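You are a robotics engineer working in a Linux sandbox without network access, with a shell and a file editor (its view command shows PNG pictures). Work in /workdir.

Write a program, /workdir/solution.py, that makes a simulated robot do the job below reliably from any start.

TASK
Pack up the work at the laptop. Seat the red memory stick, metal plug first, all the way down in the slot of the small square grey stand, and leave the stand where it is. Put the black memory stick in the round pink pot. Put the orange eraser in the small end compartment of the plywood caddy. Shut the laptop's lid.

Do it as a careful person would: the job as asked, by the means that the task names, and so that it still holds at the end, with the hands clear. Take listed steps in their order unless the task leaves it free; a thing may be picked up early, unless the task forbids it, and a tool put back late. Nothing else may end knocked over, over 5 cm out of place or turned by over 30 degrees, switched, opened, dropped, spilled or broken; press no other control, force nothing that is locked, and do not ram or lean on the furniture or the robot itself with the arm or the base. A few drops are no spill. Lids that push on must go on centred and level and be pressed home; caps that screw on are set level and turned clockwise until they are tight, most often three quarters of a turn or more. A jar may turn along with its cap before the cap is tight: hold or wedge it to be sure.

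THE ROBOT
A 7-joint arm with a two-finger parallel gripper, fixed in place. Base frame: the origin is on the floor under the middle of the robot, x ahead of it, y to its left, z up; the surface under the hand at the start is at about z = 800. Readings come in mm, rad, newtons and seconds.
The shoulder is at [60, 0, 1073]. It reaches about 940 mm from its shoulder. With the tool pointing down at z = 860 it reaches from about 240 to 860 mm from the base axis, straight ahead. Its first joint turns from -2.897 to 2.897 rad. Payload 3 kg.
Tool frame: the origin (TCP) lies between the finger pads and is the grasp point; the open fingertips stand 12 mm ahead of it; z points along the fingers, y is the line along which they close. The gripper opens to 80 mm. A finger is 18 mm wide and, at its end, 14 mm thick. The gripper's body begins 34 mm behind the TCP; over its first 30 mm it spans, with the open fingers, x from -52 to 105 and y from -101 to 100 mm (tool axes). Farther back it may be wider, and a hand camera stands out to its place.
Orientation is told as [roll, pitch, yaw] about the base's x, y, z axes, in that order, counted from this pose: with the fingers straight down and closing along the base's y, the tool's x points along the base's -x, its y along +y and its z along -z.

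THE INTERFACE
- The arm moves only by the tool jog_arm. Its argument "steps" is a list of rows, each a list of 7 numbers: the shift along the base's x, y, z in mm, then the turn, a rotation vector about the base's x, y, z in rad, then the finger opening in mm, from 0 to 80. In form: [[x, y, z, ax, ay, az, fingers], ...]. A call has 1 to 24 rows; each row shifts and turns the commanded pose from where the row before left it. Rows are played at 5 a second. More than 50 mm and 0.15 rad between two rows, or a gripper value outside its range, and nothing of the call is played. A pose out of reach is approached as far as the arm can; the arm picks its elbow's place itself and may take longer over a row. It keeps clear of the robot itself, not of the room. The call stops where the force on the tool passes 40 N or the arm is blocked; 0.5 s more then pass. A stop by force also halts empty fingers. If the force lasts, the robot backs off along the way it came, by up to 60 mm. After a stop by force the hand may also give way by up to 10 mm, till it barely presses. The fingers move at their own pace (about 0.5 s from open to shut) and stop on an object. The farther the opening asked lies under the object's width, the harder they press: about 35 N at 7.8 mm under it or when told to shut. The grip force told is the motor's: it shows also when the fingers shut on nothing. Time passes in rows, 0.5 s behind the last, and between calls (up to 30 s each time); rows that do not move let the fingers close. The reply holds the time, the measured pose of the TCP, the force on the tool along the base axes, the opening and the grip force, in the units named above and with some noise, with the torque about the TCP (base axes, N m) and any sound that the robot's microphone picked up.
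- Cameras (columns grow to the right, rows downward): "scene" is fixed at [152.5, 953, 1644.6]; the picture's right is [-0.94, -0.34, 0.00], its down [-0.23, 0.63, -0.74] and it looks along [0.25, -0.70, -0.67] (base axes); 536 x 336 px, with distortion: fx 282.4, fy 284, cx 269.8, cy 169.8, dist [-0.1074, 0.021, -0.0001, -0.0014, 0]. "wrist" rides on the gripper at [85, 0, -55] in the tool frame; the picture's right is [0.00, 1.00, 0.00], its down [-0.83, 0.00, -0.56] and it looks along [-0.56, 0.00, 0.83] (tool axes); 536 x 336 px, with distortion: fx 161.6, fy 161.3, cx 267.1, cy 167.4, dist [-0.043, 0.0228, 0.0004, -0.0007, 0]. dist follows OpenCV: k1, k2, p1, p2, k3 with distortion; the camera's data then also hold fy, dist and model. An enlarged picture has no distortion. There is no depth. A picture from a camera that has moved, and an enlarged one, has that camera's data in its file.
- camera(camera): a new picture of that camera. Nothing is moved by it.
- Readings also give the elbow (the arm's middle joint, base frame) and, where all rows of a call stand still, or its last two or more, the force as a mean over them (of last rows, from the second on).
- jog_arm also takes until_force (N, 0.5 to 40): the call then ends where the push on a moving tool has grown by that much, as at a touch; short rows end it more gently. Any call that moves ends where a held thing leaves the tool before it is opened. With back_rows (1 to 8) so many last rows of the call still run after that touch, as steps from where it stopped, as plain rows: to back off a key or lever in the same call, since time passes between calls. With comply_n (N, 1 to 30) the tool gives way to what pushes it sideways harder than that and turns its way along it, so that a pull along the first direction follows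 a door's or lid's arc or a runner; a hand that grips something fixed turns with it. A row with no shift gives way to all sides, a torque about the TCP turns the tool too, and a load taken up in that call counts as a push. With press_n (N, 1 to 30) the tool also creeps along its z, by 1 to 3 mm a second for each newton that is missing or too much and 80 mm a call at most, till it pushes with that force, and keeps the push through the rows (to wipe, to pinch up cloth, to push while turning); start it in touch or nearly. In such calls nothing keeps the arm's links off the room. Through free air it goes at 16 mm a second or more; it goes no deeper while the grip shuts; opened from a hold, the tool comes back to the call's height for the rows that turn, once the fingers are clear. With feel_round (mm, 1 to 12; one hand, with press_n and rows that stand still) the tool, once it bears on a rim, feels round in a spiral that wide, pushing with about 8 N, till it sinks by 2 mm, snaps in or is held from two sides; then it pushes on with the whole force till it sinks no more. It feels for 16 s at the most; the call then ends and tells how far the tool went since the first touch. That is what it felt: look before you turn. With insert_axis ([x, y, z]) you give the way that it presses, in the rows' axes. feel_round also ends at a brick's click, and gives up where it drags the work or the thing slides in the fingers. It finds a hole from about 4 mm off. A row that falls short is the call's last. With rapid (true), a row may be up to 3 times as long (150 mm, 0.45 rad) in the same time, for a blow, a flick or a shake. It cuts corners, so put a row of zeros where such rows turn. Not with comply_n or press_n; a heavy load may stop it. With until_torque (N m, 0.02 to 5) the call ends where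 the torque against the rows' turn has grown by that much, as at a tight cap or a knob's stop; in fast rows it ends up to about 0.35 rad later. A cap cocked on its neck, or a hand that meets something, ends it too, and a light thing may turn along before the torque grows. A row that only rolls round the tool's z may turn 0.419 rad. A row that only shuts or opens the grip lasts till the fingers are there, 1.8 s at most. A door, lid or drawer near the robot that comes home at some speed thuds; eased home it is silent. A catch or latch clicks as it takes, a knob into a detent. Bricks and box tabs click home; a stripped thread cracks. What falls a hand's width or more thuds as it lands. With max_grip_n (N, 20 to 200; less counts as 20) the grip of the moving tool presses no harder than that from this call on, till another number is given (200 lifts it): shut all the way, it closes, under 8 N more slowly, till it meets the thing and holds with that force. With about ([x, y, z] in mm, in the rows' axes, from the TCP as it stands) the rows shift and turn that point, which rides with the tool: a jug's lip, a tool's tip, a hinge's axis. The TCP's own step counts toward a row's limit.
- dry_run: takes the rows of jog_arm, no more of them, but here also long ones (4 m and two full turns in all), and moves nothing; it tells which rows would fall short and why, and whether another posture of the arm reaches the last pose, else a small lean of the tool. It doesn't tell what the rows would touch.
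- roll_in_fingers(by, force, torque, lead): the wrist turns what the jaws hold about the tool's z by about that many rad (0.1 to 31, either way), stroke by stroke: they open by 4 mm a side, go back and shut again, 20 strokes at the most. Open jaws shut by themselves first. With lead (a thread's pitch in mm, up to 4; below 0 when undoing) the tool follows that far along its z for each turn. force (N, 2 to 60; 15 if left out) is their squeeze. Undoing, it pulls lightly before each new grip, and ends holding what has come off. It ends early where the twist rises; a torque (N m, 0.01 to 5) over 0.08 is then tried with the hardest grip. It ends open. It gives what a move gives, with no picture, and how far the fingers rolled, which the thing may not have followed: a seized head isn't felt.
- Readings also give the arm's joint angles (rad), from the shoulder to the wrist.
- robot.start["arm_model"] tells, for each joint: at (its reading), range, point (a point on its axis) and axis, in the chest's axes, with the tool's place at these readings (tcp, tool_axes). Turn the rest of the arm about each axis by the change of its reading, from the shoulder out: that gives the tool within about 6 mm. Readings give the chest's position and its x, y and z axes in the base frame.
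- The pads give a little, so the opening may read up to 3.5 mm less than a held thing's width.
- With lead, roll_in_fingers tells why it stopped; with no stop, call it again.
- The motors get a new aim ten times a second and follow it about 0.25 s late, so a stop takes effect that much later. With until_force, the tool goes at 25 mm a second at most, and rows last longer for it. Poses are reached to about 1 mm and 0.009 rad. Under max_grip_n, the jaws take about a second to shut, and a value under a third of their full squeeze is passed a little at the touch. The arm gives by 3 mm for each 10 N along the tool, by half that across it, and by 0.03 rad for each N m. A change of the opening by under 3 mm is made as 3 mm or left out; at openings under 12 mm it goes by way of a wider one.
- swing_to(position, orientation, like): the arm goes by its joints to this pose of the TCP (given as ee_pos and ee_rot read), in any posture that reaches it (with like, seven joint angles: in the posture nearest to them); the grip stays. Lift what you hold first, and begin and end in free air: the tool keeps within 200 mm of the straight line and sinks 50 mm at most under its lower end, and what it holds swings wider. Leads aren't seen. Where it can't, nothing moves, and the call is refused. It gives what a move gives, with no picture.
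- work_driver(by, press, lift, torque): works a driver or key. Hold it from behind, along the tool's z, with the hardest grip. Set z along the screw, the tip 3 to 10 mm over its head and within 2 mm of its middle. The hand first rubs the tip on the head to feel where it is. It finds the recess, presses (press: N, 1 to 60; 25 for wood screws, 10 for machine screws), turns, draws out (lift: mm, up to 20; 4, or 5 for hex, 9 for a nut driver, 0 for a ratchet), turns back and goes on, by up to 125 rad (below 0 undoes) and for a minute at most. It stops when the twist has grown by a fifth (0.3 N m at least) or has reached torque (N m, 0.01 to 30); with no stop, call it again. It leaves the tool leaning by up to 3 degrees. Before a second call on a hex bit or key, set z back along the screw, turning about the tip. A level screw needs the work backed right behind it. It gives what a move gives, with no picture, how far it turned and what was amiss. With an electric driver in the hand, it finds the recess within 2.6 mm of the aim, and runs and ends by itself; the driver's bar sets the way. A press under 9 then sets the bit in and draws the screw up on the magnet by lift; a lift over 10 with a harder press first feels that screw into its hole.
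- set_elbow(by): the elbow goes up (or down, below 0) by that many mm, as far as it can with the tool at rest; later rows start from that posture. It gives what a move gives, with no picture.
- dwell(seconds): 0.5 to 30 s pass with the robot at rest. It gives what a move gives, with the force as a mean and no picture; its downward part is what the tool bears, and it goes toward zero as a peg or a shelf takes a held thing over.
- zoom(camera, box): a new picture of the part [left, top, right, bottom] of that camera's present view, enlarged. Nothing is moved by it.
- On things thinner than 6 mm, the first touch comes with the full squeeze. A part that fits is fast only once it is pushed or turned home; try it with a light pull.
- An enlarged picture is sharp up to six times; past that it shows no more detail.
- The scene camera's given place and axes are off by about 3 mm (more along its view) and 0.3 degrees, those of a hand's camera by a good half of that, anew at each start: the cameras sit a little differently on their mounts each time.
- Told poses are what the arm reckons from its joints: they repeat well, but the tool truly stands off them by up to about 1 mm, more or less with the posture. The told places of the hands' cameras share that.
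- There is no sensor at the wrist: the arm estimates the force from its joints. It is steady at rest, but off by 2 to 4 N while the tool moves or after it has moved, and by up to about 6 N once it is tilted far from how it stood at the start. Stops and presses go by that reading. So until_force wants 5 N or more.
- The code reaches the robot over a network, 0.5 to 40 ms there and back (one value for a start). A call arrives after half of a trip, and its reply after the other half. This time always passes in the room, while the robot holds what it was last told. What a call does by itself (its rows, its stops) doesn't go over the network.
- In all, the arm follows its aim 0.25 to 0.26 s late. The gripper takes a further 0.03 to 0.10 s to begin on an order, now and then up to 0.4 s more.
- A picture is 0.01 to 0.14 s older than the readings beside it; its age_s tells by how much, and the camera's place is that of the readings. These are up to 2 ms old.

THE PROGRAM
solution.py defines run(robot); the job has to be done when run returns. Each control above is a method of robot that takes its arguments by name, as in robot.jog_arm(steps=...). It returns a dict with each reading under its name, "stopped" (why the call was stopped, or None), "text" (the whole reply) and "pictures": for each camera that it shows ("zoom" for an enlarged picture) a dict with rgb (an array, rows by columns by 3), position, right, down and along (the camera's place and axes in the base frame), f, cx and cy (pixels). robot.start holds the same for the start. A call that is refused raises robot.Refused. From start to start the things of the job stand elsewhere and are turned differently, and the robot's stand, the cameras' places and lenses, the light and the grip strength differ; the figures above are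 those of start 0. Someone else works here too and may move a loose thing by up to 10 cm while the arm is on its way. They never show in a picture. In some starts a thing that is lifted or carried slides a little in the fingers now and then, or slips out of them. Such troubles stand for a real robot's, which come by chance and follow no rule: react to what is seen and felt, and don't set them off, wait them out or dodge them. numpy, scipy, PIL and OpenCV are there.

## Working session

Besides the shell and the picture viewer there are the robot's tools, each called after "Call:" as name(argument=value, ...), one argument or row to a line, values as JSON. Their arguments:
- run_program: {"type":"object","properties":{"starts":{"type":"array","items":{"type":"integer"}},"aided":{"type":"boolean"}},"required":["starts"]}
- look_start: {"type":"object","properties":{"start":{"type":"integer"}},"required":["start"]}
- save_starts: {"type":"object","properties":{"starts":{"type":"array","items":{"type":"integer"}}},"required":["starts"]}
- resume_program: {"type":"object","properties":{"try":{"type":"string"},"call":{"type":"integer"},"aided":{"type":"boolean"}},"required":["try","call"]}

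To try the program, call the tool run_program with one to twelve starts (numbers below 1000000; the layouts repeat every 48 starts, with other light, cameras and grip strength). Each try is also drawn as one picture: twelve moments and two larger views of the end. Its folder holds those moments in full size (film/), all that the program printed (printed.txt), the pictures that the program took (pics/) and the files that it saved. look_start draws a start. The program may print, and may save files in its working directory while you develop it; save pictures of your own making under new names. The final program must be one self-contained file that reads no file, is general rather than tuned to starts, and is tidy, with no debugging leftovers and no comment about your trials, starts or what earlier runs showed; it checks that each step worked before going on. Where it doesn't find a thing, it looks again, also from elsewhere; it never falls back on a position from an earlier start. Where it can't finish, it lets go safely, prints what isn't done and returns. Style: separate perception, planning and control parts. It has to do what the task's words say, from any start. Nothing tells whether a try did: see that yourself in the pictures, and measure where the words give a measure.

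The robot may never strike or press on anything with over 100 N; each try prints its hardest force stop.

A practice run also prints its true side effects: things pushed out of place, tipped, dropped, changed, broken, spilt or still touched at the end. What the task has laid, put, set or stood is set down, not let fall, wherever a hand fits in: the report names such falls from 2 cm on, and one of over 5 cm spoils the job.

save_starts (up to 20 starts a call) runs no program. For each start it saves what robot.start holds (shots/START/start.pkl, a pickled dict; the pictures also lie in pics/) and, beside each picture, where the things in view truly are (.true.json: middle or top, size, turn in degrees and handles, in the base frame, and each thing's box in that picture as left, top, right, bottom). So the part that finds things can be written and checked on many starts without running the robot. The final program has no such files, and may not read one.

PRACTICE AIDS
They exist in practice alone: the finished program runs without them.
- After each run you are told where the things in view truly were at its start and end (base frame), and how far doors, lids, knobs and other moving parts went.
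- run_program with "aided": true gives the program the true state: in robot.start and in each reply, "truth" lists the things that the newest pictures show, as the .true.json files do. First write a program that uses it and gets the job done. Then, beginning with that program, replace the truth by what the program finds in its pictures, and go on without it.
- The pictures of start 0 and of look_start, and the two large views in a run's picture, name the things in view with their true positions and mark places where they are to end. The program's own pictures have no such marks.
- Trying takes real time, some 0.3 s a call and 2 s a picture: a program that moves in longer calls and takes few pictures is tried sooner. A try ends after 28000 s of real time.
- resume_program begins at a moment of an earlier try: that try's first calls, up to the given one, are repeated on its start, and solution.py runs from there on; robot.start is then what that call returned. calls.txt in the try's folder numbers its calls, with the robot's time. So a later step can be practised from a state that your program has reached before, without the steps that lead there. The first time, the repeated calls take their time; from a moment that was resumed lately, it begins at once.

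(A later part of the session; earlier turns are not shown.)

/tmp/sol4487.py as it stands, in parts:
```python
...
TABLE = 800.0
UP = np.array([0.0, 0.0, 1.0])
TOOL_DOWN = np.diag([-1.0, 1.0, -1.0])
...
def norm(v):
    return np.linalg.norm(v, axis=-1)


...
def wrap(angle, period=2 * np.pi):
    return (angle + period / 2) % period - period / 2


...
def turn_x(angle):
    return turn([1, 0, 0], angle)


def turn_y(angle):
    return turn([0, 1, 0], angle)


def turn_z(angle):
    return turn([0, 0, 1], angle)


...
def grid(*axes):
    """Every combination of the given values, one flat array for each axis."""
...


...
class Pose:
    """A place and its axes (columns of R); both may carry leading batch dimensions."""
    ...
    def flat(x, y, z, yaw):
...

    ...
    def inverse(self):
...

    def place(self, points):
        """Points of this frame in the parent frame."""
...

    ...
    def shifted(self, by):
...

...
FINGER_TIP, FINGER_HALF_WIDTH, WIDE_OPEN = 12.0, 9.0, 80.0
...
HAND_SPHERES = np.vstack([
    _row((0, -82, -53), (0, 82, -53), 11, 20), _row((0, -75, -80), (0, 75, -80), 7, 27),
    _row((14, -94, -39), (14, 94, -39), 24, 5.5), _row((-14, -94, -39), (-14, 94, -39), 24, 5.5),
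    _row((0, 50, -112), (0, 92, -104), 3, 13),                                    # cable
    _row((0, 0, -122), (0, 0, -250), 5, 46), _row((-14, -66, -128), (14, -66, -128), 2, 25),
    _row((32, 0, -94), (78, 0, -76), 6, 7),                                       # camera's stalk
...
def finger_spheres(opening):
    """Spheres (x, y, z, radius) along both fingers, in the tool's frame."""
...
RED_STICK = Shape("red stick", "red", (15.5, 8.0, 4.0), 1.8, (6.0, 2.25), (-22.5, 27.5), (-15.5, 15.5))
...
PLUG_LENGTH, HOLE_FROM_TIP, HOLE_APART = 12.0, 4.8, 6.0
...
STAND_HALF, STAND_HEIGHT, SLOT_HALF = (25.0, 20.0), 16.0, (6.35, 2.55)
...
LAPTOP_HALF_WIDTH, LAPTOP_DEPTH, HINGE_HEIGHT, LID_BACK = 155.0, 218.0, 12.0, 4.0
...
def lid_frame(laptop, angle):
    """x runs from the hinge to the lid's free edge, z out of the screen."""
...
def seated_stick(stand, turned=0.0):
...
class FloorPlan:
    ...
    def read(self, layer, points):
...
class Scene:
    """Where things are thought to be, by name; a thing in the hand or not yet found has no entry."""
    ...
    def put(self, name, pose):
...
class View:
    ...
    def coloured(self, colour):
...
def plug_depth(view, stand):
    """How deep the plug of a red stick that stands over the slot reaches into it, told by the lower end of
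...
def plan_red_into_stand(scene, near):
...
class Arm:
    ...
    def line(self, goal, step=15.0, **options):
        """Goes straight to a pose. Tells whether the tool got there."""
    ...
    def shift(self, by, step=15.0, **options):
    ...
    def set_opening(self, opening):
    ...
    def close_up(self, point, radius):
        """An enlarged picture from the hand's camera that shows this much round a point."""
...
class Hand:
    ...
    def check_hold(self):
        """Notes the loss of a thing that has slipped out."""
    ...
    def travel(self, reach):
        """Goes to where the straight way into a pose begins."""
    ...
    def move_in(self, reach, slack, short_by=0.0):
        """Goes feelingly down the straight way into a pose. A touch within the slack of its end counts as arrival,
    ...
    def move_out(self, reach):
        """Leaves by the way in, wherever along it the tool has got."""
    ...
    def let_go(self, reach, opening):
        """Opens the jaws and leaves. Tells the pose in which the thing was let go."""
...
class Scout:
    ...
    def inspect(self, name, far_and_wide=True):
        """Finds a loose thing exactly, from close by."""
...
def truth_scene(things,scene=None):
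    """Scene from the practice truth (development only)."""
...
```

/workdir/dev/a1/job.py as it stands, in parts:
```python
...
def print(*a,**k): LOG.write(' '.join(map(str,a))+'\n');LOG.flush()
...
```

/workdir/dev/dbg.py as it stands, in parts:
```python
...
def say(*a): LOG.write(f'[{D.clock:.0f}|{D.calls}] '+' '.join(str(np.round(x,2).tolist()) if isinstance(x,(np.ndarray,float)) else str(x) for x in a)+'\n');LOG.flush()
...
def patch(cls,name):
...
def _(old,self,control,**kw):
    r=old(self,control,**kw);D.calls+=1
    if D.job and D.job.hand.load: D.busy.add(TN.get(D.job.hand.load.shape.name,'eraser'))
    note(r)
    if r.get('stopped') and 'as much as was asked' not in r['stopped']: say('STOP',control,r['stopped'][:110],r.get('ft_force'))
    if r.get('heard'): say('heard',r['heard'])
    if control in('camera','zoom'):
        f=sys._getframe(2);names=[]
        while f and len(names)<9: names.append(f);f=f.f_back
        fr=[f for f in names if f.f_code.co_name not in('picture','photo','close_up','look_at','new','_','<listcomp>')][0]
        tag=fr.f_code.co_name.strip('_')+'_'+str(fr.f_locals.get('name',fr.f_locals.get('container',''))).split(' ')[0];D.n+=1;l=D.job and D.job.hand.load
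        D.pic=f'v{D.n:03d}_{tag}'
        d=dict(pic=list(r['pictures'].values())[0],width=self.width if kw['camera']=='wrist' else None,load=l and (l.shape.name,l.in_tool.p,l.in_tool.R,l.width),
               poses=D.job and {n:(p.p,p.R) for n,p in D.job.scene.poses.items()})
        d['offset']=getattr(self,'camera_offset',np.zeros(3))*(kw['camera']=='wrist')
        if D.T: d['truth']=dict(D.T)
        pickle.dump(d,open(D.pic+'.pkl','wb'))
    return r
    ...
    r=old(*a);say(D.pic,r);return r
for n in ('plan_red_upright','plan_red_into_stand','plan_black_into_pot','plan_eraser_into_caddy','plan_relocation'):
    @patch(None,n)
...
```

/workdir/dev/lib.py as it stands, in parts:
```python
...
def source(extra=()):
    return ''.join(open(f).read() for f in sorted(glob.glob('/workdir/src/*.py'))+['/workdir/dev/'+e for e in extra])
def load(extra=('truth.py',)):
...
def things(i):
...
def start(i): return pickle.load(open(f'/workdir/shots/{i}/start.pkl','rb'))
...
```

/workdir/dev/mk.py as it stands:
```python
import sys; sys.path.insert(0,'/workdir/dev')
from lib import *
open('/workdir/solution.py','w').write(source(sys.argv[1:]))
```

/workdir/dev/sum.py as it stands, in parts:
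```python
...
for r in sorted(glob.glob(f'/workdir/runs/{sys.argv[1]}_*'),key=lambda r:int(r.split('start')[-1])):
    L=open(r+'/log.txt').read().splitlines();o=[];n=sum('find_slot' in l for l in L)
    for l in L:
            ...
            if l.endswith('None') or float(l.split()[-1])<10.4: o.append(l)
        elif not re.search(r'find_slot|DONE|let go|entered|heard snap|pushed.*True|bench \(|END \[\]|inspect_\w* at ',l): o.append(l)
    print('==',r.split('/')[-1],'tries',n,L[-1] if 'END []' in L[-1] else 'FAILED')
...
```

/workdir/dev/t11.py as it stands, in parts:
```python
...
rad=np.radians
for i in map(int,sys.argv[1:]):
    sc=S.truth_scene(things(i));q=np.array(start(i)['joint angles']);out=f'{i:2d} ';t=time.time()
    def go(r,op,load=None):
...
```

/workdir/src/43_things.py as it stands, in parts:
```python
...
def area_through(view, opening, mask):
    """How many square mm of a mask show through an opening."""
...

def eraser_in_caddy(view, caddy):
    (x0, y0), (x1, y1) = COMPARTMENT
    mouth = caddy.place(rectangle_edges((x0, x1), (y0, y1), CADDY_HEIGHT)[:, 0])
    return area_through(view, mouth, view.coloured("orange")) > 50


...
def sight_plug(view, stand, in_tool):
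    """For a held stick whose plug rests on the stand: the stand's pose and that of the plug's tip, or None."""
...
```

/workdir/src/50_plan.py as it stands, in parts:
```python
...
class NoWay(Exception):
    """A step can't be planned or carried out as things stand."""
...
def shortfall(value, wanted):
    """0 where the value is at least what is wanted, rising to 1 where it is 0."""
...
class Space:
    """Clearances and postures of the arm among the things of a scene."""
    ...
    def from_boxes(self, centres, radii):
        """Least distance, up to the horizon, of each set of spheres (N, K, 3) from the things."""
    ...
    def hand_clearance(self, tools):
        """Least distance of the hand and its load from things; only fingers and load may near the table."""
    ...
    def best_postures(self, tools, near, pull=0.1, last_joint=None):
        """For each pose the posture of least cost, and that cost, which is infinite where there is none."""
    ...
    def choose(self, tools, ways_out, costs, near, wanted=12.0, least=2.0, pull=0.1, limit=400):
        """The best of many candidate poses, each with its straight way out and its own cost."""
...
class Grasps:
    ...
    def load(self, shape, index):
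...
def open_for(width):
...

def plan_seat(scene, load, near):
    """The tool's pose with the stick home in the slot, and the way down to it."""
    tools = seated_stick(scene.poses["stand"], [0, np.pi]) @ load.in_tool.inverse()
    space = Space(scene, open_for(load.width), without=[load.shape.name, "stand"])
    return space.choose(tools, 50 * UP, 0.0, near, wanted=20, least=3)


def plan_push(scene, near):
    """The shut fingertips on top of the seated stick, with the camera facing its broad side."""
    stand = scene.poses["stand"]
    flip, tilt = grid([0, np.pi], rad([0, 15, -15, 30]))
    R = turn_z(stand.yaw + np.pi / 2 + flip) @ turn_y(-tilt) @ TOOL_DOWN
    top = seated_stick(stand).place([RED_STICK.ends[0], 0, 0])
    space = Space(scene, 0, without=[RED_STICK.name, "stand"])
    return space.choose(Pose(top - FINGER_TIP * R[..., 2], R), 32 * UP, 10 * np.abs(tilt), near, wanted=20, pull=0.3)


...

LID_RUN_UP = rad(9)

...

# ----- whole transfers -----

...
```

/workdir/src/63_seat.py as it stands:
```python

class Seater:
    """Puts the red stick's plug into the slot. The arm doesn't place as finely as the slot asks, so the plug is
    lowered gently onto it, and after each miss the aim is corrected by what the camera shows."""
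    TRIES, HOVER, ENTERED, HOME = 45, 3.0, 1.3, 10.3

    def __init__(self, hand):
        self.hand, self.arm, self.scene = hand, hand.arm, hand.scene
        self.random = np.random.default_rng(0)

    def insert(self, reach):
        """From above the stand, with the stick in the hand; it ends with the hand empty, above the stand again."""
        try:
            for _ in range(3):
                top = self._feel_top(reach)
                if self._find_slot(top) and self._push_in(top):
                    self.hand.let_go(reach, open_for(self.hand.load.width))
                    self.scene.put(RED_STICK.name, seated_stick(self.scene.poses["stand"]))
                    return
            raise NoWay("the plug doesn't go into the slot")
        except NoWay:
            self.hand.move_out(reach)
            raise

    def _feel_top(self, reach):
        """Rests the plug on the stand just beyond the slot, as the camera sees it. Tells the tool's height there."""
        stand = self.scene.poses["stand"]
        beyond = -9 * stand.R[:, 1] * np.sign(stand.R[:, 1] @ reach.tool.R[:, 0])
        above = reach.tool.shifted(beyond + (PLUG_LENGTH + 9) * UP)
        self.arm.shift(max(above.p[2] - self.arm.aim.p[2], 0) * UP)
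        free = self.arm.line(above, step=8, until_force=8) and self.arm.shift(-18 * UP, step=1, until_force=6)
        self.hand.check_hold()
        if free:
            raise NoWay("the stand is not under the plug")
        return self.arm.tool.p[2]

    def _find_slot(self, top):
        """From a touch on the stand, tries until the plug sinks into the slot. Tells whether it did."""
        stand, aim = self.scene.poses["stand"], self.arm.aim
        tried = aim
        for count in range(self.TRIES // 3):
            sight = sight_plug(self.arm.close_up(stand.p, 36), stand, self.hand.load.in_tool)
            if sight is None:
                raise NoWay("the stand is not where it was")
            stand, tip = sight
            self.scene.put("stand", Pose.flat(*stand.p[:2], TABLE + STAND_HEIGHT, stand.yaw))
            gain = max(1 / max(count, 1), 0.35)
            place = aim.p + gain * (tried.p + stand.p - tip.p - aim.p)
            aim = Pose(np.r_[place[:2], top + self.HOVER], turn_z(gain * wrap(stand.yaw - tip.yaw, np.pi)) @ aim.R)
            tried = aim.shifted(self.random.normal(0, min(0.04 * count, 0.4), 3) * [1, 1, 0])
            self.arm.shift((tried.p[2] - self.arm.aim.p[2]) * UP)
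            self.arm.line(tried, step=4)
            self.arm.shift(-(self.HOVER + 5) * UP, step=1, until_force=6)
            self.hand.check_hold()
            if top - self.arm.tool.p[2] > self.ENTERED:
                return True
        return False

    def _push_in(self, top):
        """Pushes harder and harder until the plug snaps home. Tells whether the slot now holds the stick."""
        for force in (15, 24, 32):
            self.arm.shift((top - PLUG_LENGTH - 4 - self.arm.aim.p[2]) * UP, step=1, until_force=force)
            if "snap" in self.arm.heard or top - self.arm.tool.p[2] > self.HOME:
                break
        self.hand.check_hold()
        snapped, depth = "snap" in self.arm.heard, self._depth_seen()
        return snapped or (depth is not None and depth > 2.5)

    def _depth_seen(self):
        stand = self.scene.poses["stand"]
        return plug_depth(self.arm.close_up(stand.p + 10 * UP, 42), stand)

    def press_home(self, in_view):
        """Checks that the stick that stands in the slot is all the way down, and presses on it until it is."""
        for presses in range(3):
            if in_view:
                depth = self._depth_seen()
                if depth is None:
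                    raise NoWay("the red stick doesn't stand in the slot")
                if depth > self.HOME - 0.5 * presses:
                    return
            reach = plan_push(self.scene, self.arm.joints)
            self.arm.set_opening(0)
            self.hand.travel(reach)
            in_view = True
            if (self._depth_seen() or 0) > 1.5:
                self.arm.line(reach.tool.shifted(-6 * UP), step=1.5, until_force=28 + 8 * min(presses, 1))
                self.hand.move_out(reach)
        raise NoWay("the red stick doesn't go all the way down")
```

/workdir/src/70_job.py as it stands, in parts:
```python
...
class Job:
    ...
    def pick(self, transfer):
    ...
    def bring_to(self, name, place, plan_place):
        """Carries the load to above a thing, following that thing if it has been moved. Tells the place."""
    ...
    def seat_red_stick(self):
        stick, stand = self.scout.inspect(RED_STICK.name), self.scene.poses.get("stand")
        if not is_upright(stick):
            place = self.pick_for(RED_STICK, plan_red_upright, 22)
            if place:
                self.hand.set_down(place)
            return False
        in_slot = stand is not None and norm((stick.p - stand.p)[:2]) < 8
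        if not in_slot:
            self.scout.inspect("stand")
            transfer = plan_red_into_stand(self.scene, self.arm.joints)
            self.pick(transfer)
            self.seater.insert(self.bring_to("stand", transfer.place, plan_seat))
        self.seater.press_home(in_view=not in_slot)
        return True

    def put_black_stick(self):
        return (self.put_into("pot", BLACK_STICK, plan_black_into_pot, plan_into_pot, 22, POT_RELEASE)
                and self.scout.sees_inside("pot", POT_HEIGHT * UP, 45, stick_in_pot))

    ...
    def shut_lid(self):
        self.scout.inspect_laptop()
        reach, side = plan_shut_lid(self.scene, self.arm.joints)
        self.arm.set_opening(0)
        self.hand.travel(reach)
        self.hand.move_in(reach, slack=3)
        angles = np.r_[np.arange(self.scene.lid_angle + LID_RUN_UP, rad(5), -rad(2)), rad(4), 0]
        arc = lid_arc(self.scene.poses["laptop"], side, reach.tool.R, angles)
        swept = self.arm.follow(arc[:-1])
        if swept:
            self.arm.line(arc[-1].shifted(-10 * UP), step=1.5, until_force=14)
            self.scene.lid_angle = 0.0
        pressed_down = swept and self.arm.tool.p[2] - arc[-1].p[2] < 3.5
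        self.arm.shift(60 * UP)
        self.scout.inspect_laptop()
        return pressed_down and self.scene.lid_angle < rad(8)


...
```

```bash
cd /workdir; for r in runs/021_*; do cat $r/log.txt $r/printed.txt | cut -c1-170; done
```

```text
[8|6] R [[-1.0, -0.0, 0.0], [0.0, 1.0, 0.0], [0.0, 0.0, -1.0]] 0
[10|8] 103 lid 100.0 slid [0.0, 0.0, 0.0] f [1.0, 1.0, -2.0]
[12|10] 95 lid 96.5 slid [-1.0, 1.0, 1.0] f [9.0, 3.0, -1.0]
[15|12] 87 lid 88.9 slid [-1.0, 1.0, 1.0] f [10.0, 2.0, -2.0]
[17|14] 79 lid 87.2 slid [-25.0, -7.0, 0.0] f [5.0, 3.0, -1.0]
[19|16] 71 lid 83.7 slid [-38.0, -3.0, 1.0] f [9.0, 3.0, -0.0]
[22|18] 63 lid 75.7 slid [-38.0, -3.0, 1.0] f [10.0, 2.0, 0.0]
[24|20] 55 lid 67.6 slid [-38.0, -3.0, 0.0] f [8.0, 1.0, 3.0]
[26|22] 47 lid 58.8 slid [-38.0, -3.0, 0.0] f [10.0, 2.0, 5.0]
[29|24] 39 lid 49.8 slid [-38.0, -3.0, 0.0] f [9.0, 2.0, 6.0]
[31|26] 31 lid 40.4 slid [-38.0, -3.0, 0.0] f [5.0, 2.0, 9.0]
[9|6] R [[-1.0, -0.0, 0.0], [0.0, 1.0, 0.0], [0.0, 0.0, -1.0]] 0
[12|8] 103 lid 100.0 slid [0.0, 0.0, 0.0] f [0.0, -1.0, -2.0]
[14|10] 95 lid 96.4 slid [-1.0, 1.0, 1.0] f [9.0, 0.0, 0.0]
[16|12] 87 lid 89.1 slid [-1.0, 1.0, 2.0] f [9.0, 1.0, -1.0]
[19|14] 79 lid 86.9 slid [-26.0, 15.0, 0.0] f [4.0, 2.0, -2.0]
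[21|16] 71 lid 83.5 slid [-38.0, 8.0, 1.0] f [9.0, 1.0, -0.0]
[24|18] 63 lid 75.5 slid [-38.0, 8.0, 1.0] f [9.0, 1.0, 0.0]
[26|20] 55 lid 67.3 slid [-38.0, 8.0, 0.0] f [8.0, 0.0, 3.0]
[29|22] 47 lid 58.6 slid [-38.0, 8.0, 0.0] f [8.0, 1.0, 3.0]
[31|24] 39 lid 49.7 slid [-38.0, 8.0, 0.0] f [7.0, -0.0, 7.0]
[33|26] 31 lid 40.4 slid [-38.0, 8.0, 0.0] f [4.0, 0.0, 8.0]
[8|6] R [[-1.0, -0.0, 0.0], [0.0, 1.0, 0.0], [0.0, 0.0, -1.0]] 0
[10|8] 103 lid 100.0 slid [0.0, 0.0, 0.0] f [1.0, -1.0, 1.0]
[12|10] 95 lid 95.6 slid [0.0, 0.0, 0.0] f [8.0, -3.0, 2.0]
[15|12] 87 lid 88.2 slid [0.0, 0.0, 1.0] f [9.0, 0.0, 2.0]
[17|14] 79 lid 80.0 slid [0.0, 0.0, 0.0] f [9.0, -2.0, 3.0]
[20|16] 71 lid 72.2 slid [0.0, 0.0, 0.0] f [8.0, -0.0, 1.0]
[22|18] 63 lid 64.1 slid [0.0, 0.0, 0.0] f [9.0, -2.0, 2.0]
[24|20] 55 lid 56.2 slid [0.0, 0.0, 0.0] f [8.0, -1.0, 4.0]
[27|22] 47 lid 48.2 slid [0.0, 0.0, 0.0] f [5.0, -1.0, 3.0]
[29|24] 39 lid 40.3 slid [0.0, 0.0, 0.0] f [5.0, -0.0, 8.0]
[32|26] 31 lid 32.2 slid [0.0, 0.0, 0.0] f [3.0, -1.0, 4.0]
```

```bash
cd /workdir; python3 - <<'E'
import re
p='src/50_plan.py';s=open(p).read()
a=s.index('LID_RUN_UP = rad(9)');b=s.index('# ----- whole transfers -----')
s=s[:a]+'''LID_RUN_UP = rad(4)


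def lid_arc(laptop, side, flip, hook, angles):
    """Poses in which the shut fingers draw the lid down. While it is steep they lie slanted over its edge, which
    also holds the laptop down on the bench; later their tips press on its back."""
    tilt, overlap = np.interp(angles, rad([10, 55]), [0, hook]), np.interp(angles, rad([0, 55, 100]), [30, 19, 13])
    edge = lid_frame(laptop, angles).place([[LAPTOP_DEPTH, side, -LID_BACK]])[:, 0]
    corner = edge - overlap[:, None] * lid_frame(laptop, np.minimum(angles, np.pi / 2 - tilt)).R[..., 0]
    R = laptop.R @ turn_y(-tilt) @ TOOL_DOWN
    return Pose(corner - R @ [FINGER_HALF_WIDTH, 0, FINGER_TIP], R @ turn_z(flip))


def plan_shut_lid(scene, near):
    """The Reach behind the lid's edge, and the poses from there to the shut lid."""
    angles = np.r_[np.arange(scene.lid_angle + LID_RUN_UP, rad(5), -rad(2)), rad(4), 0]
    side, flip, hook = grid([0, 35, -35, 70, -70], [0, np.pi], rad([38, 28]))
    arcs = [lid_arc(scene.poses["laptop"], *way, angles) for way in zip(side, flip, hook)]
    costs, beside = np.abs(side) / 50 + 15 * (hook.max() - hook), Space(scene, 0, without=["laptop"])
    for k, arc in enumerate(arcs):
        gap, posture_costs = beside.hand_clearance(arc[::-4]).min(), beside.best_postures(arc[::-12], near, 0)[1]
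        costs[k] += 10 * shortfall(gap, 25) + (posture_costs.mean() if gap > 5 else np.inf)
    starts = Pose(np.array([arc.p[0] for arc in arcs]), np.array([arc.R[0] for arc in arcs]))
    reach = Space(scene, 0).choose(starts, 50 * UP, costs, near, wanted=6, least=3)
    return reach, arcs[reach.index]


'''+s[b:]
a=s.index('def plan_seat(');b=s.index('def plan_push(')
s=s[:a]+'''PLUG_LEAN = rad([5, 12])      # along the slot and across it
SLOT_CORNERS = np.stack(grid([1, -1], [1, -1], [0]), -1)


def corner_first(corner, past, height, lean=1.0):
    """The pose of the plug's tip in the stand's frame when the stick leans so that this corner of it is the lowest.
    That corner is at this height, and so far past the same corner of the slot."""
    along, across = lean * PLUG_LEAN * corner[:2]
    R = turn_x(-across) @ turn_y(along)
    return Pose(corner * (np.r_[SLOT_HALF, 0] + past) + height * UP - R @ (corner * np.r_[RED_STICK.tip, 0]), R)


def plan_seat(scene, load, near):
    """The tool's pose with the stick home in the slot, and the way down to it. The index tells the corner of the
    slot towards which the hand has room to lean."""
    stand, (turned, k) = scene.poses["stand"], grid([0, np.pi], range(len(SLOT_CORNERS)))
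    in_stand = seated_stick(Pose.flat(0, 0, 0, 0), turned) @ load.in_tool.inverse()
    leans = [stand @ corner_first(corner, 0, PLUG_LENGTH) for corner in SLOT_CORNERS[k]]
    leaning = Pose(np.array([lean.p for lean in leans]), np.array([lean.R for lean in leans])) @ in_stand
    space = Space(scene, open_for(load.width), without=[load.shape.name, "stand"])
    gap = space.hand_clearance(leaning) - 2
    costs = np.where(gap > 3, 10 * shortfall(gap, 20) + 0.5 * space.best_postures(leaning, near, 0)[1], np.inf)
    reach = space.choose(stand @ in_stand, 50 * UP, costs, near, wanted=20, least=3)
    return replace(reach, index=k[reach.index])


'''+s[b:]
open(p,'w').write(s)

p='src/63_seat.py';s=open(p).read()
a=s.index('class Seater');b=s.index('    def _push_in')
s=s[:a]+'''class Seater:
    """Puts the red stick's plug into the slot. The arm doesn't place as finely as the slot asks, so the stick is
    leaned: one corner of its plug dips into the slot, is drawn against the slot's corner, and guides the rest in."""
    TRIES, ENTERED, HOME = 8, 1.3, 10.3

    def __init__(self, hand):
        self.hand, self.arm, self.scene = hand, hand.arm, hand.scene

    def insert(self, reach):
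        """From above the stand, with the stick in the hand; it ends with the hand empty, above the stand again."""
        try:
            top = self._feel_top(reach)
            for count in range(self.TRIES):
                self._lean_in(SLOT_CORNERS[reach.index], inset=(1.4, 1.9, 0.9)[count % 3])
                if top - self.arm.tool.p[2] > self.ENTERED and self._push_in(top):
                    self.hand.let_go(reach, open_for(self.hand.load.width))
                    self.scene.put(RED_STICK.name, seated_stick(self.scene.poses["stand"]))
                    return
                top = self.arm.tool.p[2]
            raise NoWay("the plug doesn't go into the slot")
        except NoWay:
            self.hand.move_out(reach)
            raise

    def _feel_top(self, reach):
        """Rests the plug on the stand just beyond the slot, as the camera sees it. Tells the tool's height there."""
        stand = self.scene.poses["stand"]
        beyond = -9 * stand.R[:, 1] * np.sign(stand.R[:, 1] @ reach.tool.R[:, 0])
        above = reach.tool.shifted(beyond + (PLUG_LENGTH + 9) * UP)
        free = self.arm.line(above, step=8, until_force=8) and self.arm.shift(-18 * UP, step=1, until_force=6)
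        self.hand.check_hold()
        if free:
            raise NoWay("the stand is not under the plug")
        return self.arm.tool.p[2]

    def _lean_in(self, corner, inset):
        """From a touch on the stand's top, one try at the slot; it ends with the plug resting, in the slot or not."""
        stand = self.scene.poses["stand"]
        sight = sight_plug(self.arm.close_up(stand.p, 36), stand, self.hand.load.in_tool)
        if sight is None:
            raise NoWay("the stand is not where it was")
        stand, tip = sight
        self.scene.put("stand", Pose.flat(*stand.p[:2], TABLE + STAND_HEIGHT, stand.yaw))
        tool_in_tip = Pose.flat(*tip.p, stand.yaw + wrap(tip.yaw - stand.yaw, np.pi)).inverse() @ self.arm.aim

        def go(past, height, lean=1.0, **options):
            """Tells the height that the corner got to."""
            goal = stand @ corner_first(corner, past, height, lean) @ tool_in_tip
            self.arm.line(goal, **options)
            return height + self.arm.aim.p[2] - goal.p[2]

        self.arm.shift(4 * UP)
        go(-inset, 3, step=4)
        height = go(-inset, -2, step=1, until_force=6)
        go(0.7, height - 0.1, step=1)
        height = go(1.1, min(height - 0.3, -2), step=0.7, until_force=7)
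        go(0.7, height, lean=0, step=1)
        self.arm.shift(-6 * UP, step=1, until_force=6)
        self.hand.check_hold()

'''+s[b:]
open(p,'w').write(s)

p='src/70_job.py';s=open(p).read()
a=s.index('        reach, side = plan_shut_lid');b=s.index('        swept = ')
s=s[:a]+'''        reach, arc = plan_shut_lid(self.scene, self.arm.joints)
        self.arm.set_opening(0)
        self.hand.travel(reach)
        self.hand.move_in(reach, slack=3)
'''+s[b:]
open(p,'w').write(s)

p='src/43_things.py';s=open(p).read()
s=s.replace('''def eraser_in_caddy(view, caddy):
''','''def eraser_in_caddy(view, caddy):
    """The eraser shows by its orange sleeve or, standing on end, by its white rubber alone."""
''').replace('''    return area_through(view, mouth, view.coloured("orange")) > 50''','''    return area_through(view, mouth, view.coloured("orange") | view.coloured("wall")) > 50''')
open(p,'w').write(s)

p='dev/dbg.py';s=open(p).read()
s=s.replace("""    r=old(self,control,**kw);D.calls+=1
""","""    try: r=old(self,control,**kw)
    except NoWay as e: say('REFUSED',control,self.joints,np.array(kw.get('like',0)),np.array(kw.get('position',0)),e);raise
    D.calls+=1
""")
s=s.replace("for n in ('plan_red_upright',","""@patch(Seater,'_lean_in')
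def _(old,self,corner,**k):
    z=self.arm.tool.p[2];old(self,corner,**k);say('lean_in',corner,'sank',z-self.arm.tool.p[2])
for n in ('plan_red_upright',""")
open(p,'w').write(s)
E
sed -i "s/n=sum('find_slot' in l for l in L)/n=sum('sank' in l for l in L)/; s/r'find_slot|DONE/r'lean_in|DONE/" dev/sum.py
cat > dev/q2.py <<'E'
import sys; sys.path.insert(0,'/workdir/dev')
from lib import *
import numpy as np
S=load();np.set_printoptions(precision=1,suppress=True,linewidth=200)
L=S.Pose.flat(0,0,812,0);ang=S.rad(np.arange(100,-1,-10.))
for flip in (0,np.pi):
  for hook in S.rad([38,28]):
    arc=S.lid_arc(L,0,flip,hook,ang);o=[];f=[]
    for k,a in enumerate(ang):
        sc=S.Scene({'laptop':L},lid_angle=a);sp=S.Space(sc,0)
        o.append(sp.from_boxes(arc[[k]].place(S.HAND_SPHERES[:,:3]),S.HAND_SPHERES[:,3])[0]);F=S.finger_spheres(0);f.append(sp.from_boxes(arc[[k]].place(F[:,:3]),F[:,3])[0])
    print(round(flip),np.degrees(hook),np.array(o),np.array(f))
import time
for i in range(0,20,2):
    sc=S.truth_scene(things(i));near=np.array(start(i)['joint angles']);t=time.time()
    try: r,arc=S.plan_shut_lid(sc,near);print(i,round(r.cost,1),round(r.clearance,1),r.index,round(time.time()-t,1),end=' | ')
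    except Exception as e: print(i,repr(e),end=' | ')
E
export OMP_NUM_THREADS=1 OPENBLAS_NUM_THREADS=1; python3 dev/q2.py; cat dev/t11.py
```

```text
0 38.0 [27.3 26.9 26.6 26.4 26.3 25.7 25.8 29.9 37.  43.9 45. ] [-1.9 -2.  -1.7 -1.3 -1.4 -0.5  1.6  2.1  1.8  0.8  0. ]
0 28.0 [28.2 27.9 27.7 27.6 27.3 26.2 27.3 31.6 38.1 43.9 45. ] [-1.9 -2.  -1.7 -1.6 -1.5  1.1  1.9  2.1  1.7  0.8  0. ]
3 38.0 [27.3 26.9 26.6 26.4 26.3 25.7 25.8 29.9 37.  43.9 45. ] [-1.9 -2.  -1.7 -1.3 -1.4 -0.5  1.6  2.1  1.8  0.8  0. ]
3 28.0 [28.2 27.9 27.7 27.6 27.3 26.2 27.3 31.6 38.1 43.9 45. ] [-1.9 -2.  -1.7 -1.6 -1.5  1.1  1.9  2.1  1.7  0.8  0. ]
0 2.1 8.6 0 0.1 | 2 0.6 8.6 0 0.1 | 4 0.6 8.6 0 0.1 | 6 0.7 8.6 0 0.1 | 8 0.7 8.6 0 0.1 | 10 0.6 8.6 0 0.1 | 12 0.6 8.6 0 0.1 | 14 1.0 8.6 0 0.1 | 16 1.1 8.6 0 0.1 | 18 0.8 8.6 0 0.1 | from lib import *; S=load(); import numpy as np,time
rad=np.radians
for i in map(int,sys.argv[1:]):
    sc=S.truth_scene(things(i));q=np.array(start(i)['joint angles']);out=f'{i:2d} ';t=time.time()
    def go(r,op,load=None):
        global q,out
        t1=time.time()
        try: w=S.Space(sc,op,load).route(q,r.joints)
        except S.NoWay:
            sp=S.Space(sc,op,load);w=[];out+='ROUTE! '
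            for qq in (q,r.joints):
                T,_=S.arm_frames(qq[None]);hand=np.vstack([S.HAND_SPHERES,sp.fingers,sp.carried]);c=T.place(hand[:,:3])[0];ac,ar=S.arm_spheres(qq)
                hb=[(b.distance(c)-hand[:,3]).min() for b in sp.boxes];ab=[(b.distance(ac)-ar).min() for b in sp.boxes]
                re=sp._retreats(qq)
                print(i,qq.round(1),sc.poses['laptop'].local(T.p[0]).round(),'gap',sp._transit_clearance(qq[None]).round(),'hand',np.argmin(hb)-len(hb),round(min(hb)),'arm',np.argmin(ab)-len(ab),round(min(ab)),'retreats',sp._transit_clearance(np.array(re)).round() if re else None)
        if time.time()-t1>2: out+=f'(t{time.time()-t1:.0f})'
        if len(w)>3 or np.abs(r.joints-q).max()>3.2: out+=f'(n{len(w)} d{np.abs(r.joints-q).max():.1f})'
        q=r.joints
    def look(name):
        pose=sc.poses[name]
        target,dist,radius=dict(caddy=(pose.place([40,0,66]),[260,320],190),laptop=(pose.place([-70,0,60]),[380,440],260)).get(name,(pose.p,[200,240],65))
        go(S.plan_look(S.Space(sc,34,without=[name] if name not in('laptop','caddy') else []),target,dist,q),34)
    def do(tag,tr):
        global out
        n=tr.load.shape.name;go(tr.pick,S.open_for(tr.load.width));del sc.poses[n];go(tr.place,tr.load.width,tr.load);th=sc.poses[n]=tr.place.tool@tr.load.in_tool
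        out+=f'{tag} {tr.pick.cost:.0f}/{tr.place.cost:.0f} g{tr.pick.clearance:.0f}/{tr.place.clearance:.0f} '
        if tag in('pot','cad'): out+=f'm{th.place(tr.load.shape.middle)[2]-810:.0f} '
    def step(tag,sh,plan,limit):
        global out
        for k in range(2):
            look(sh.name)
            try:
                tr=plan(sc,q)
                if tr.cost<limit or k: return do(tag,tr)
                out+=f'[{tr.cost:.0f}]'
            except S.NoWay as e:
                if k: out+=f'{tag} NO {e}';return
            try: do('rel',S.plan_relocation(sc,sh,q))
            except S.NoWay as e: out+=f'rel NO {e}'
    step('up',S.RED_STICK,S.plan_red_upright,22);look('stand');step('seat',S.RED_STICK,S.plan_red_into_stand,99);out+='| '
    look('pot');step('pot',S.BLACK_STICK,S.plan_black_into_pot,22);look('pot');out+='| '
    look('caddy');step('cad',S.ERASER,S.plan_eraser_into_caddy,20);look('caddy');look('laptop')
    r,side=S.plan_shut_lid(sc,q);go(r,0)
    print(out,f'{time.time()-t:.0f}s',flush=True)
```

```bash
cd /workdir; python3 - <<'E'
p='src/63_seat.py';s=open(p).read()
a=s.index('        try:\n            top = self._feel_top');b=s.index('    def _feel_top')
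s=s[:a]+'''        try:
            top = self._feel_top(reach)
            for inset in self.INSETS:
                self._lean_in(SLOT_CORNERS[reach.index], inset)
                if top - self.arm.tool.p[2] > self.ENTERED:
                    break
            else:
                raise NoWay("the plug doesn't go into the slot")
        except NoWay:
            self.hand.move_out(reach)
            raise
        self._push_in(top)
        self.hand.let_go(reach, open_for(self.hand.load.width))
        self.scene.put(RED_STICK.name, seated_stick(self.scene.poses["stand"]))

'''+s[b:]
s=s.replace("    TRIES, ENTERED, HOME = 8, 1.3, 10.3\n","    INSETS = (1.4, 1.9, 0.9) * 2      # how far inside the slot's corner the plug's is aimed, try by try\n    ENTERED, HOME = 1.3, 10.3\n")
a=s.index('    def _push_in');
s=s[:a]+'''    def _push_in(self, top):
        """Pushes harder and harder until the plug snaps home."""
        for force in (15, 24, 32):
            self.arm.shift((top - PLUG_LENGTH - 4 - self.arm.aim.p[2]) * UP, step=1, until_force=force)
            if "snap" in self.arm.heard or top - self.arm.tool.p[2] > self.HOME:
                return

    def _depth_seen(self):
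        stand = self.scene.poses["stand"]
        return plug_depth(self.arm.close_up(stand.p + 10 * UP, 42), stand) or 0.0

    def is_home(self):
        """A look from where the hand has let go."""
        return self._depth_seen() > self.HOME

    def press_home(self):
        """Presses on a stick that stands in the slot until it is all the way down. Tells False if none stands in it."""
        reach = plan_push(self.scene, self.arm.joints)
        self.arm.set_opening(0)
        self.hand.travel(reach)
        depth = self._depth_seen()
        for force, enough in ((28, self.HOME - 0.5), (38, self.HOME - 1.0)):
            if depth < self.ENTERED:
                return False
            self.arm.line(reach.tool.shifted(-8 * UP), step=1.5, until_force=force)
            self.hand.move_out(reach)
            depth = self._depth_seen()
            if depth > enough:
                return True
        raise NoWay("the red stick doesn't go all the way down")
'''
open(p,'w').write(s)
p='src/70_job.py';s=open(p).read()
a=s.index('        in_slot = stand');b=s.index('    def put_black_stick')
s=s[:a]+'''        if stand is None or norm((stick.p - stand.p)[:2]) > 10:
            self.scout.inspect("stand")
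        elif self.seater.press_home():
            return True
        transfer = plan_red_into_stand(self.scene, self.arm.joints)
        self.pick(transfer)
        self.seater.insert(self.bring_to("stand", transfer.place, plan_seat))
        return self.seater.is_home() or self.seater.press_home()

'''+s[b:]
open(p,'w').write(s)
p='dev/dbg.py';s=open(p).read()
s=s.replace("def _(old,self,corner,**k):\n    z=self.arm.tool.p[2];old(self,corner,**k)","def _(old,self,corner,*k):\n    z=self.arm.tool.p[2];old(self,corner,*k)")
open(p,'w').write(s)
E
sed -i "s/pushed.\*True/pushed 1[01]/" dev/sum.py; python3 dev/mk.py truth.py dbg.py
```

```text
(no output)
```

Call:
run_program(
  starts=[1,2,6,8,10,14],
  aided=true,
)

```text
start 1: the program ran to its end; ended at 229 s after 147 calls; force stops 0; side effects: eraser was let fall 2 cm into its place; picture: runs/022_start1/film.png
truly, at the start (base frame, mm): red memory stick middle [238.0, 252.0, 804.0], turned -45.0 degrees; memory stick stand middle [518.0, 274.0, 808.0], turned 126.0 degrees; memory stick middle [138.0, 323.0, 804.0], turned -45.0 degrees; printed pot middle [249.0, 342.0, 822.0], turned -142.0 degrees; eraser middle [539.0, 376.0, 806.0], turned -152.0 degrees; plywood caddy middle [617.0, 618.0, 833.0], turned -45.0 degrees; laptop lid middle [684.0, 138.0, 919.0], turned to 100.0 degrees (shut 0.0, open 125.0); full white filament spool middle [353.0, 806.0, 1273.0], turned -45.0 degrees; sponge middle [233.0, 559.0, 816.0]
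truly, at the end (base frame, mm): red memory stick middle [518.0, 271.0, 830.0], turned -54.0 degrees; memory stick stand middle [517.0, 271.0, 808.0], turned 126.0 degrees; memory stick middle [253.0, 333.0, 829.0], turned -18.0 degrees; printed pot middle [249.0, 340.0, 822.0], turned -142.0 degrees; eraser middle [689.0, 528.0, 810.0], turned -85.0 degrees; plywood caddy middle [617.0, 618.0, 833.0], turned -45.0 degrees; laptop lid middle [594.0, 48.0, 813.0], turned to -0.0 degrees (shut 0.0, open 125.0); laptop middle [594.0, 48.0, 805.0], turned -45.0 degrees
truly, parts that move: laptop lid turns from 0 (shut) to 125 (open) degrees: 100 at the start, -0 to 100 on the way, -0 at the end; pliers handle turns from 0 (shut) to 28 (open) degrees: 0 at the start, 0 to 0 on the way, 0 at the end
done

start 2: the program ran to its end; ended at 346 s after 220 calls; force stops 0; side effects: none; picture: runs/022_start2/film.png
truly, at the start (base frame, mm): red memory stick middle [308.0, 181.0, 804.0], turned -45.0 degrees; memory stick stand middle [462.0, 178.0, 808.0], turned 170.0 degrees; memory stick middle [209.0, 252.0, 804.0], turned -45.0 degrees; printed pot middle [25.0, 419.0, 822.0], turned 68.0 degrees; eraser middle [596.0, 449.0, 806.0], turned -55.0 degrees; plywood caddy middle [759.0, 470.0, 833.0], turned 134.0 degrees; laptop lid middle [755.0, 67.0, 919.0], turned to 100.0 degrees (shut 0.0, open 125.0)
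truly, at the end (base frame, mm): red memory stick middle [465.0, 178.0, 830.0], turned 170.0 degrees; memory stick stand middle [465.0, 178.0, 808.0], turned 170.0 degrees; memory stick middle [15.0, 419.0, 829.0], turned -88.0 degrees; printed pot middle [25.0, 419.0, 822.0], turned 68.0 degrees; eraser middle [664.0, 529.0, 835.0], turned -63.0 degrees; plywood caddy middle [759.0, 470.0, 833.0], turned 134.0 degrees; laptop lid middle [665.0, -23.0, 813.0], turned to -0.0 degrees (shut 0.0, open 125.0); laptop middle [665.0, -23.0, 805.0], turned -45.0 degrees
truly, parts that move: laptop lid turns from 0 (shut) to 125 (open) degrees: 100 at the start, -0 to 100 on the way, -0 at the end; pliers handle turns from 0 (shut) to 28 (open) degrees: 0 at the start, 0 to 0 on the way, 0 at the end; spray cleaner trigger turns from 0 (shut) to 20 (open) degrees: -0 at the start, -0 to -0 on the way, -0 at the end
done

start 6: the program ran to its end; ended at 265 s after 167 calls; force stops 1, the hardest at 40 N; side effects: none; picture: runs/022_start6/film.png
truly, at the start (base frame, mm): red memory stick middle [273.0, 216.0, 804.0], turned -45.0 degrees; memory stick stand middle [589.0, 346.0, 808.0], turned -81.0 degrees; memory stick middle [174.0, 287.0, 804.0], turned -45.0 degrees; printed pot middle [59.0, 588.0, 822.0], turned -85.0 degrees; eraser middle [479.0, 278.0, 806.0], turned -141.0 degrees; plywood caddy middle [680.0, 477.0, 833.0], turned 138.0 degrees; laptop lid middle [720.0, 102.0, 919.0], turned to 100.0 degrees (shut 0.0, open 125.0); clean print sheet middle [419.0, 426.0, 801.0], turned -45.0 degrees; sponge middle [269.0, 523.0, 816.0]; coiled usb lead middle [628.0, 523.0, 866.0], turned -130.0 degrees
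truly, at the end (base frame, mm): red memory stick middle [273.0, 216.0, 804.0], turned -45.0 degrees; memory stick stand middle [589.0, 346.0, 808.0], turned -81.0 degrees; memory stick middle [50.0, 595.0, 829.0], turned -135.0 degrees; printed pot middle [59.0, 588.0, 822.0], turned -85.0 degrees; eraser middle [582.0, 538.0, 824.0], turned 158.0 degrees; plywood caddy middle [680.0, 477.0, 833.0], turned 138.0 degrees; laptop lid middle [630.0, 13.0, 813.0], turned to -0.0 degrees (shut 0.0, open 125.0); laptop middle [630.0, 13.0, 805.0], turned -45.0 degrees
truly, parts that move: laptop lid turns from 0 (shut) to 125 (open) degrees: 100 at the start, -0 to 100 on the way, -0 at the end; pliers handle turns from 0 (shut) to 28 (open) degrees: 0 at the start, 0 to 0 on the way, 0 at the end; spray cleaner trigger turns from 0 (shut) to 20 (open) degrees: -0 at the start, -0 to -0 on the way, -0 at the end
['the red stick is not seated in its stand: the robot refused to move (it found no way there; nothing moved)']

start 8: the program ran to its end; ended at 234 s after 153 calls; force stops 0; side effects: none; picture: runs/022_start8/film.png
truly, at the start (base frame, mm): red memory stick middle [237.0, 323.0, 804.0], turned -45.0 degrees; memory stick stand middle [291.0, 248.0, 808.0], turned 135.0 degrees; memory stick middle [138.0, 393.0, 804.0], turned -45.0 degrees; printed pot middle [75.0, 618.0, 822.0], turned 15.0 degrees; eraser middle [614.0, 492.0, 806.0], turned -5.0 degrees; plywood caddy middle [617.0, 689.0, 833.0], turned -45.0 degrees; laptop lid middle [684.0, 209.0, 919.0], turned to 100.0 degrees (shut 0.0, open 125.0); sponge middle [233.0, 629.0, 816.0]
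truly, at the end (base frame, mm): red memory stick middle [292.0, 248.0, 830.0], turned -46.0 degrees; memory stick stand middle [292.0, 248.0, 808.0], turned 134.0 degrees; memory stick middle [82.0, 623.0, 829.0], turned 88.0 degrees; printed pot middle [76.0, 618.0, 822.0], turned 15.0 degrees; eraser middle [693.0, 605.0, 810.0], turned -93.0 degrees; plywood caddy middle [617.0, 689.0, 833.0], turned -45.0 degrees; laptop lid middle [594.0, 119.0, 813.0], turned to -0.0 degrees (shut 0.0, open 125.0); laptop middle [594.0, 119.0, 805.0], turned -45.0 degrees
truly, parts that move: laptop lid turns from 0 (shut) to 125 (open) degrees: 100 at the start, -0 to 100 on the way, -0 at the end; pliers handle turns from 0 (shut) to 28 (open) degrees: 0 at the start, 0 to 0 on the way, 0 at the end; spray cleaner trigger turns from 0 (shut) to 20 (open) degrees: -0 at the start, -0 to -0 on the way, -0 at the end
done

start 10: the program ran to its end; ended at 318 s after 206 calls; force stops 0; side effects: none; picture: runs/022_start10/film.png
truly, at the start (base frame, mm): red memory stick middle [379.0, 181.0, 804.0], turned -45.0 degrees; memory stick stand middle [423.0, 13.0, 808.0], turned -80.0 degrees; memory stick middle [280.0, 252.0, 804.0], turned -45.0 degrees; printed pot middle [228.0, 334.0, 822.0], turned -138.0 degrees; eraser middle [689.0, 315.0, 806.0], turned -153.0 degrees; plywood caddy middle [730.0, 494.0, 833.0], turned -43.0 degrees; laptop lid middle [826.0, 67.0, 919.0], turned to 100.0 degrees (shut 0.0, open 125.0)
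truly, at the end (base frame, mm): red memory stick middle [423.0, 14.0, 830.0], turned 100.0 degrees; memory stick stand middle [423.0, 14.0, 808.0], turned -80.0 degrees; printed pot middle [225.0, 332.0, 822.0], turned -135.0 degrees; eraser middle [813.0, 414.0, 810.0], turned 88.0 degrees; plywood caddy middle [730.0, 494.0, 833.0], turned -43.0 degrees; laptop lid middle [736.0, -23.0, 813.0], turned to -0.0 degrees (shut 0.0, open 125.0); laptop middle [736.0, -23.0, 805.0], turned -45.0 degrees
truly, parts that move: laptop lid turns from 0 (shut) to 125 (open) degrees: 100 at the start, -0 to 100 on the way, -0 at the end; pliers handle turns from 0 (shut) to 28 (open) degrees: 0 at the start, 0 to 0 on the way, 0 at the end; spray cleaner trigger turns from 0 (shut) to 20 (open) degrees: -0 at the start, -0 to -0 on the way, -0 at the end; dryer heat dial turns from -60 (shut) to 60 (open) degrees: -60 at the start, -60 to -60 on the way, -60 at the end
done

start 14: the program ran to its end; ended at 233 s after 156 calls; force stops 1, the hardest at 56 N; side effects: eraser was let fall 3 cm into its place; picture: runs/022_start14/film.png
truly, at the start (base frame, mm): red memory stick middle [346.0, 210.0, 804.0], turned -90.0 degrees; memory stick stand middle [391.0, 315.0, 808.0], turned 94.0 degrees; memory stick middle [326.0, 330.0, 804.0], turned -90.0 degrees; printed pot middle [298.0, 622.0, 822.0], turned -62.0 degrees; eraser middle [741.0, 36.0, 806.0], turned 178.0 degrees; plywood caddy middle [874.0, 200.0, 833.0], turned -90.0 degrees; laptop lid middle [581.0, -187.0, 919.0], turned to 100.0 degrees (shut 0.0, open 125.0); sponge middle [560.0, 430.0, 816.0]
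truly, at the end (base frame, mm): red memory stick middle [392.0, 317.0, 830.0], turned -86.0 degrees; memory stick stand middle [392.0, 317.0, 808.0], turned 95.0 degrees; eraser middle [868.0, 86.0, 810.0], turned 50.0 degrees; plywood caddy middle [874.0, 200.0, 833.0], turned -90.0 degrees; laptop lid middle [454.0, -187.0, 813.0], turned to -0.0 degrees (shut 0.0, open 125.0)
truly, parts that move: laptop lid turns from 0 (shut) to 125 (open) degrees: 100 at the start, -0 to 100 on the way, -0 at the end; pliers handle turns from 0 (shut) to 28 (open) degrees: 0 at the start, 0 to 0 on the way, 0 at the end; spray cleaner trigger turns from 0 (shut) to 20 (open) degrees: -0 at the start, -0 to -0 on the way, -0 at the end
done
```

```bash
cd /workdir; python3 dev/sum.py 022 | cut -c1-250; grep -h sank runs/022_*/log.txt
```

```text
== 022_start1 tries 1 [229|147] END [] cpu 25.21
== 022_start2 tries 1 [346|220] END [] cpu 48.72
   [80|59] STOP swing_to the held thing left the tool; the commanded pose is now the measured one [-0.8, 2.6, 0.6]
   [80|59] seat_red_stick NOWAY the red stick slipped out of the fingers
   [84|62] v021_inspect_red NONE
   [86|65] v023_inspect_red err [0.7, -2.9, 0.0] -91.7
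   [212|147] plan_eraser_into_caddy NOWAY the hand has no room
   [212|147] plan_relocation cost 4+3 gaps 23 23 mid z 6
   [230|158] STOP jog_arm stopped in row 4: the held thing left the tool; the commanded pose is now the measured one [0.3, -1.3, 2.0]
   [230|158] put_eraser NOWAY the eraser slipped out of the fingers
   [256|172] STOP jog_arm stopped in row 3: the held thing left the tool; the commanded pose is now the measured one [-0.8, -3.0, 0.1]
   [256|172] put_eraser NOWAY the eraser slipped out of the fingers
== 022_start6 tries 0 FAILED
   [72|50] REFUSED swing_to [-1.08, 0.25, 1.89, 2.7, -1.92, 0.1, 1.34] [-1.76, 0.22, 2.22, 2.92, -2.41, 0.05, 2.06] [260.28, 203.88, 860.57] the robot refused to move (it fo
   [72|50] seat_red_stick NOWAY the robot refused to move (it found no way there; nothing moved)
   [84|57] REFUSED swing_to [-1.69, 0.18, 2.21, 2.89, -2.23, -0.13, 1.88] [-1.76, 0.22, 2.22, 2.92, -2.41, 0.05, 2.06] [260.16, 203.53, 860.57] the robot refused to move (it
   [84|57] seat_red_stick NOWAY the robot refused to move (it found no way there; nothing moved)
   [97|65] REFUSED swing_to [-1.74, 0.18, 2.24, 2.9, -2.21, -0.14, 1.86] [-1.77, 0.22, 2.23, 2.92, -2.4, 0.06, 2.06] [260.33, 203.86, 860.57] the robot refused to move (it f
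   [97|65] seat_red_stick NOWAY the robot refused to move (it found no way there; nothing moved)
   [112|74] REFUSED swing_to [-1.77, 0.17, 2.28, 2.89, -2.22, -0.15, 1.88] [-1.77, 0.22, 2.24, 2.92, -2.4, 0.06, 2.07] [260.19, 204.08, 860.57] the robot refused to move (it
   [112|74] seat_red_stick NOWAY the robot refused to move (it found no way there; nothing moved)
   [126|83] REFUSED swing_to [-1.77, 0.17, 2.28, 2.9, -2.21, -0.15, 1.85] [-1.76, 0.22, 2.22, 2.92, -2.41, 0.06, 2.06] [260.26, 203.86, 860.57] the robot refused to move (it
   [126|83] seat_red_stick NOWAY the robot refused to move (it found no way there; nothing moved)
   [262|159] STOP jog_arm stopped in row 13: the force on the tool passed its limit at 40 N (the readings are from after the stop); the  [1.3, 0.4, 0.2]
   [265|162] END ['the red stick is not seated in its stand: the robot refused to move (it found no way there; nothing moved)'] cpu 40.08
== 022_start8 tries 1 [234|153] END [] cpu 25.44
== 022_start10 tries 1 [318|203] END [] cpu 36.85
   [43|34] v015_inspect_stand NONE
   [47|37] v016_inspect_stand NONE
   [144|102] plan_black_into_pot cost 6+10 gaps 10 55 mid z 47
   [153|106] REFUSED swing_to [-1.38, 0.11, 2.01, 2.81, -2.11, -0.13, 1.9] [-1.45, 0.17, 2.01, 2.85, -2.28, 0.06, 2.02] [268.73, 239.67, 860.57] the robot refused to move (i
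   [153|106] put_black_stick NOWAY the robot refused to move (it found no way there; nothing moved)
   [161|112] plan_black_into_pot cost 6+10 gaps 9 55 mid z 47
   [168|116] REFUSED swing_to [-1.39, 0.13, 2.02, 2.82, -2.1, -0.13, 1.89] [-1.46, 0.17, 2.03, 2.85, -2.27, 0.07, 2.02] [268.43, 240.12, 860.57] the robot refused to move (i
   [168|116] put_black_stick NOWAY the robot refused to move (it found no way there; nothing moved)
   [176|122] plan_black_into_pot cost 6+10 gaps 9 55 mid z 47
   [182|126] REFUSED swing_to [-1.43, 0.13, 2.05, 2.83, -2.09, -0.12, 1.87] [-1.46, 0.17, 2.03, 2.85, -2.27, 0.07, 2.02] [268.47, 240.02, 860.57] the robot refused to move (
   [182|126] put_black_stick NOWAY the robot refused to move (it found no way there; nothing moved)
   [190|132] plan_black_into_pot cost 6+10 gaps 10 55 mid z 47
   [213|146] v038_confirms_pot DOUBT
== 022_start14 tries 1 [233|156] END [] cpu 26.25
   [116|86] pushed 7.5 None
   [120|89] v026_depth_seen_ 9.8
   [122|92] v027_depth_seen_ 10.2
   [229|153] STOP jog_arm stopped in row 13: the force on the tool passed its limit at 56 N (the readings are from after the stop); the  [1.5, 0.4, 0.9]
[122|86] lean_in [-1, 1, 0] sank 5.4
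[133|94] lean_in [1, -1, 0] sank 5.5
[114|85] lean_in [1, -1, 0] sank 5.3
[152|109] lean_in [-1, -1, 0] sank 3.6
[126|91] lean_in [-1, -1, 0] sank 2.2
```

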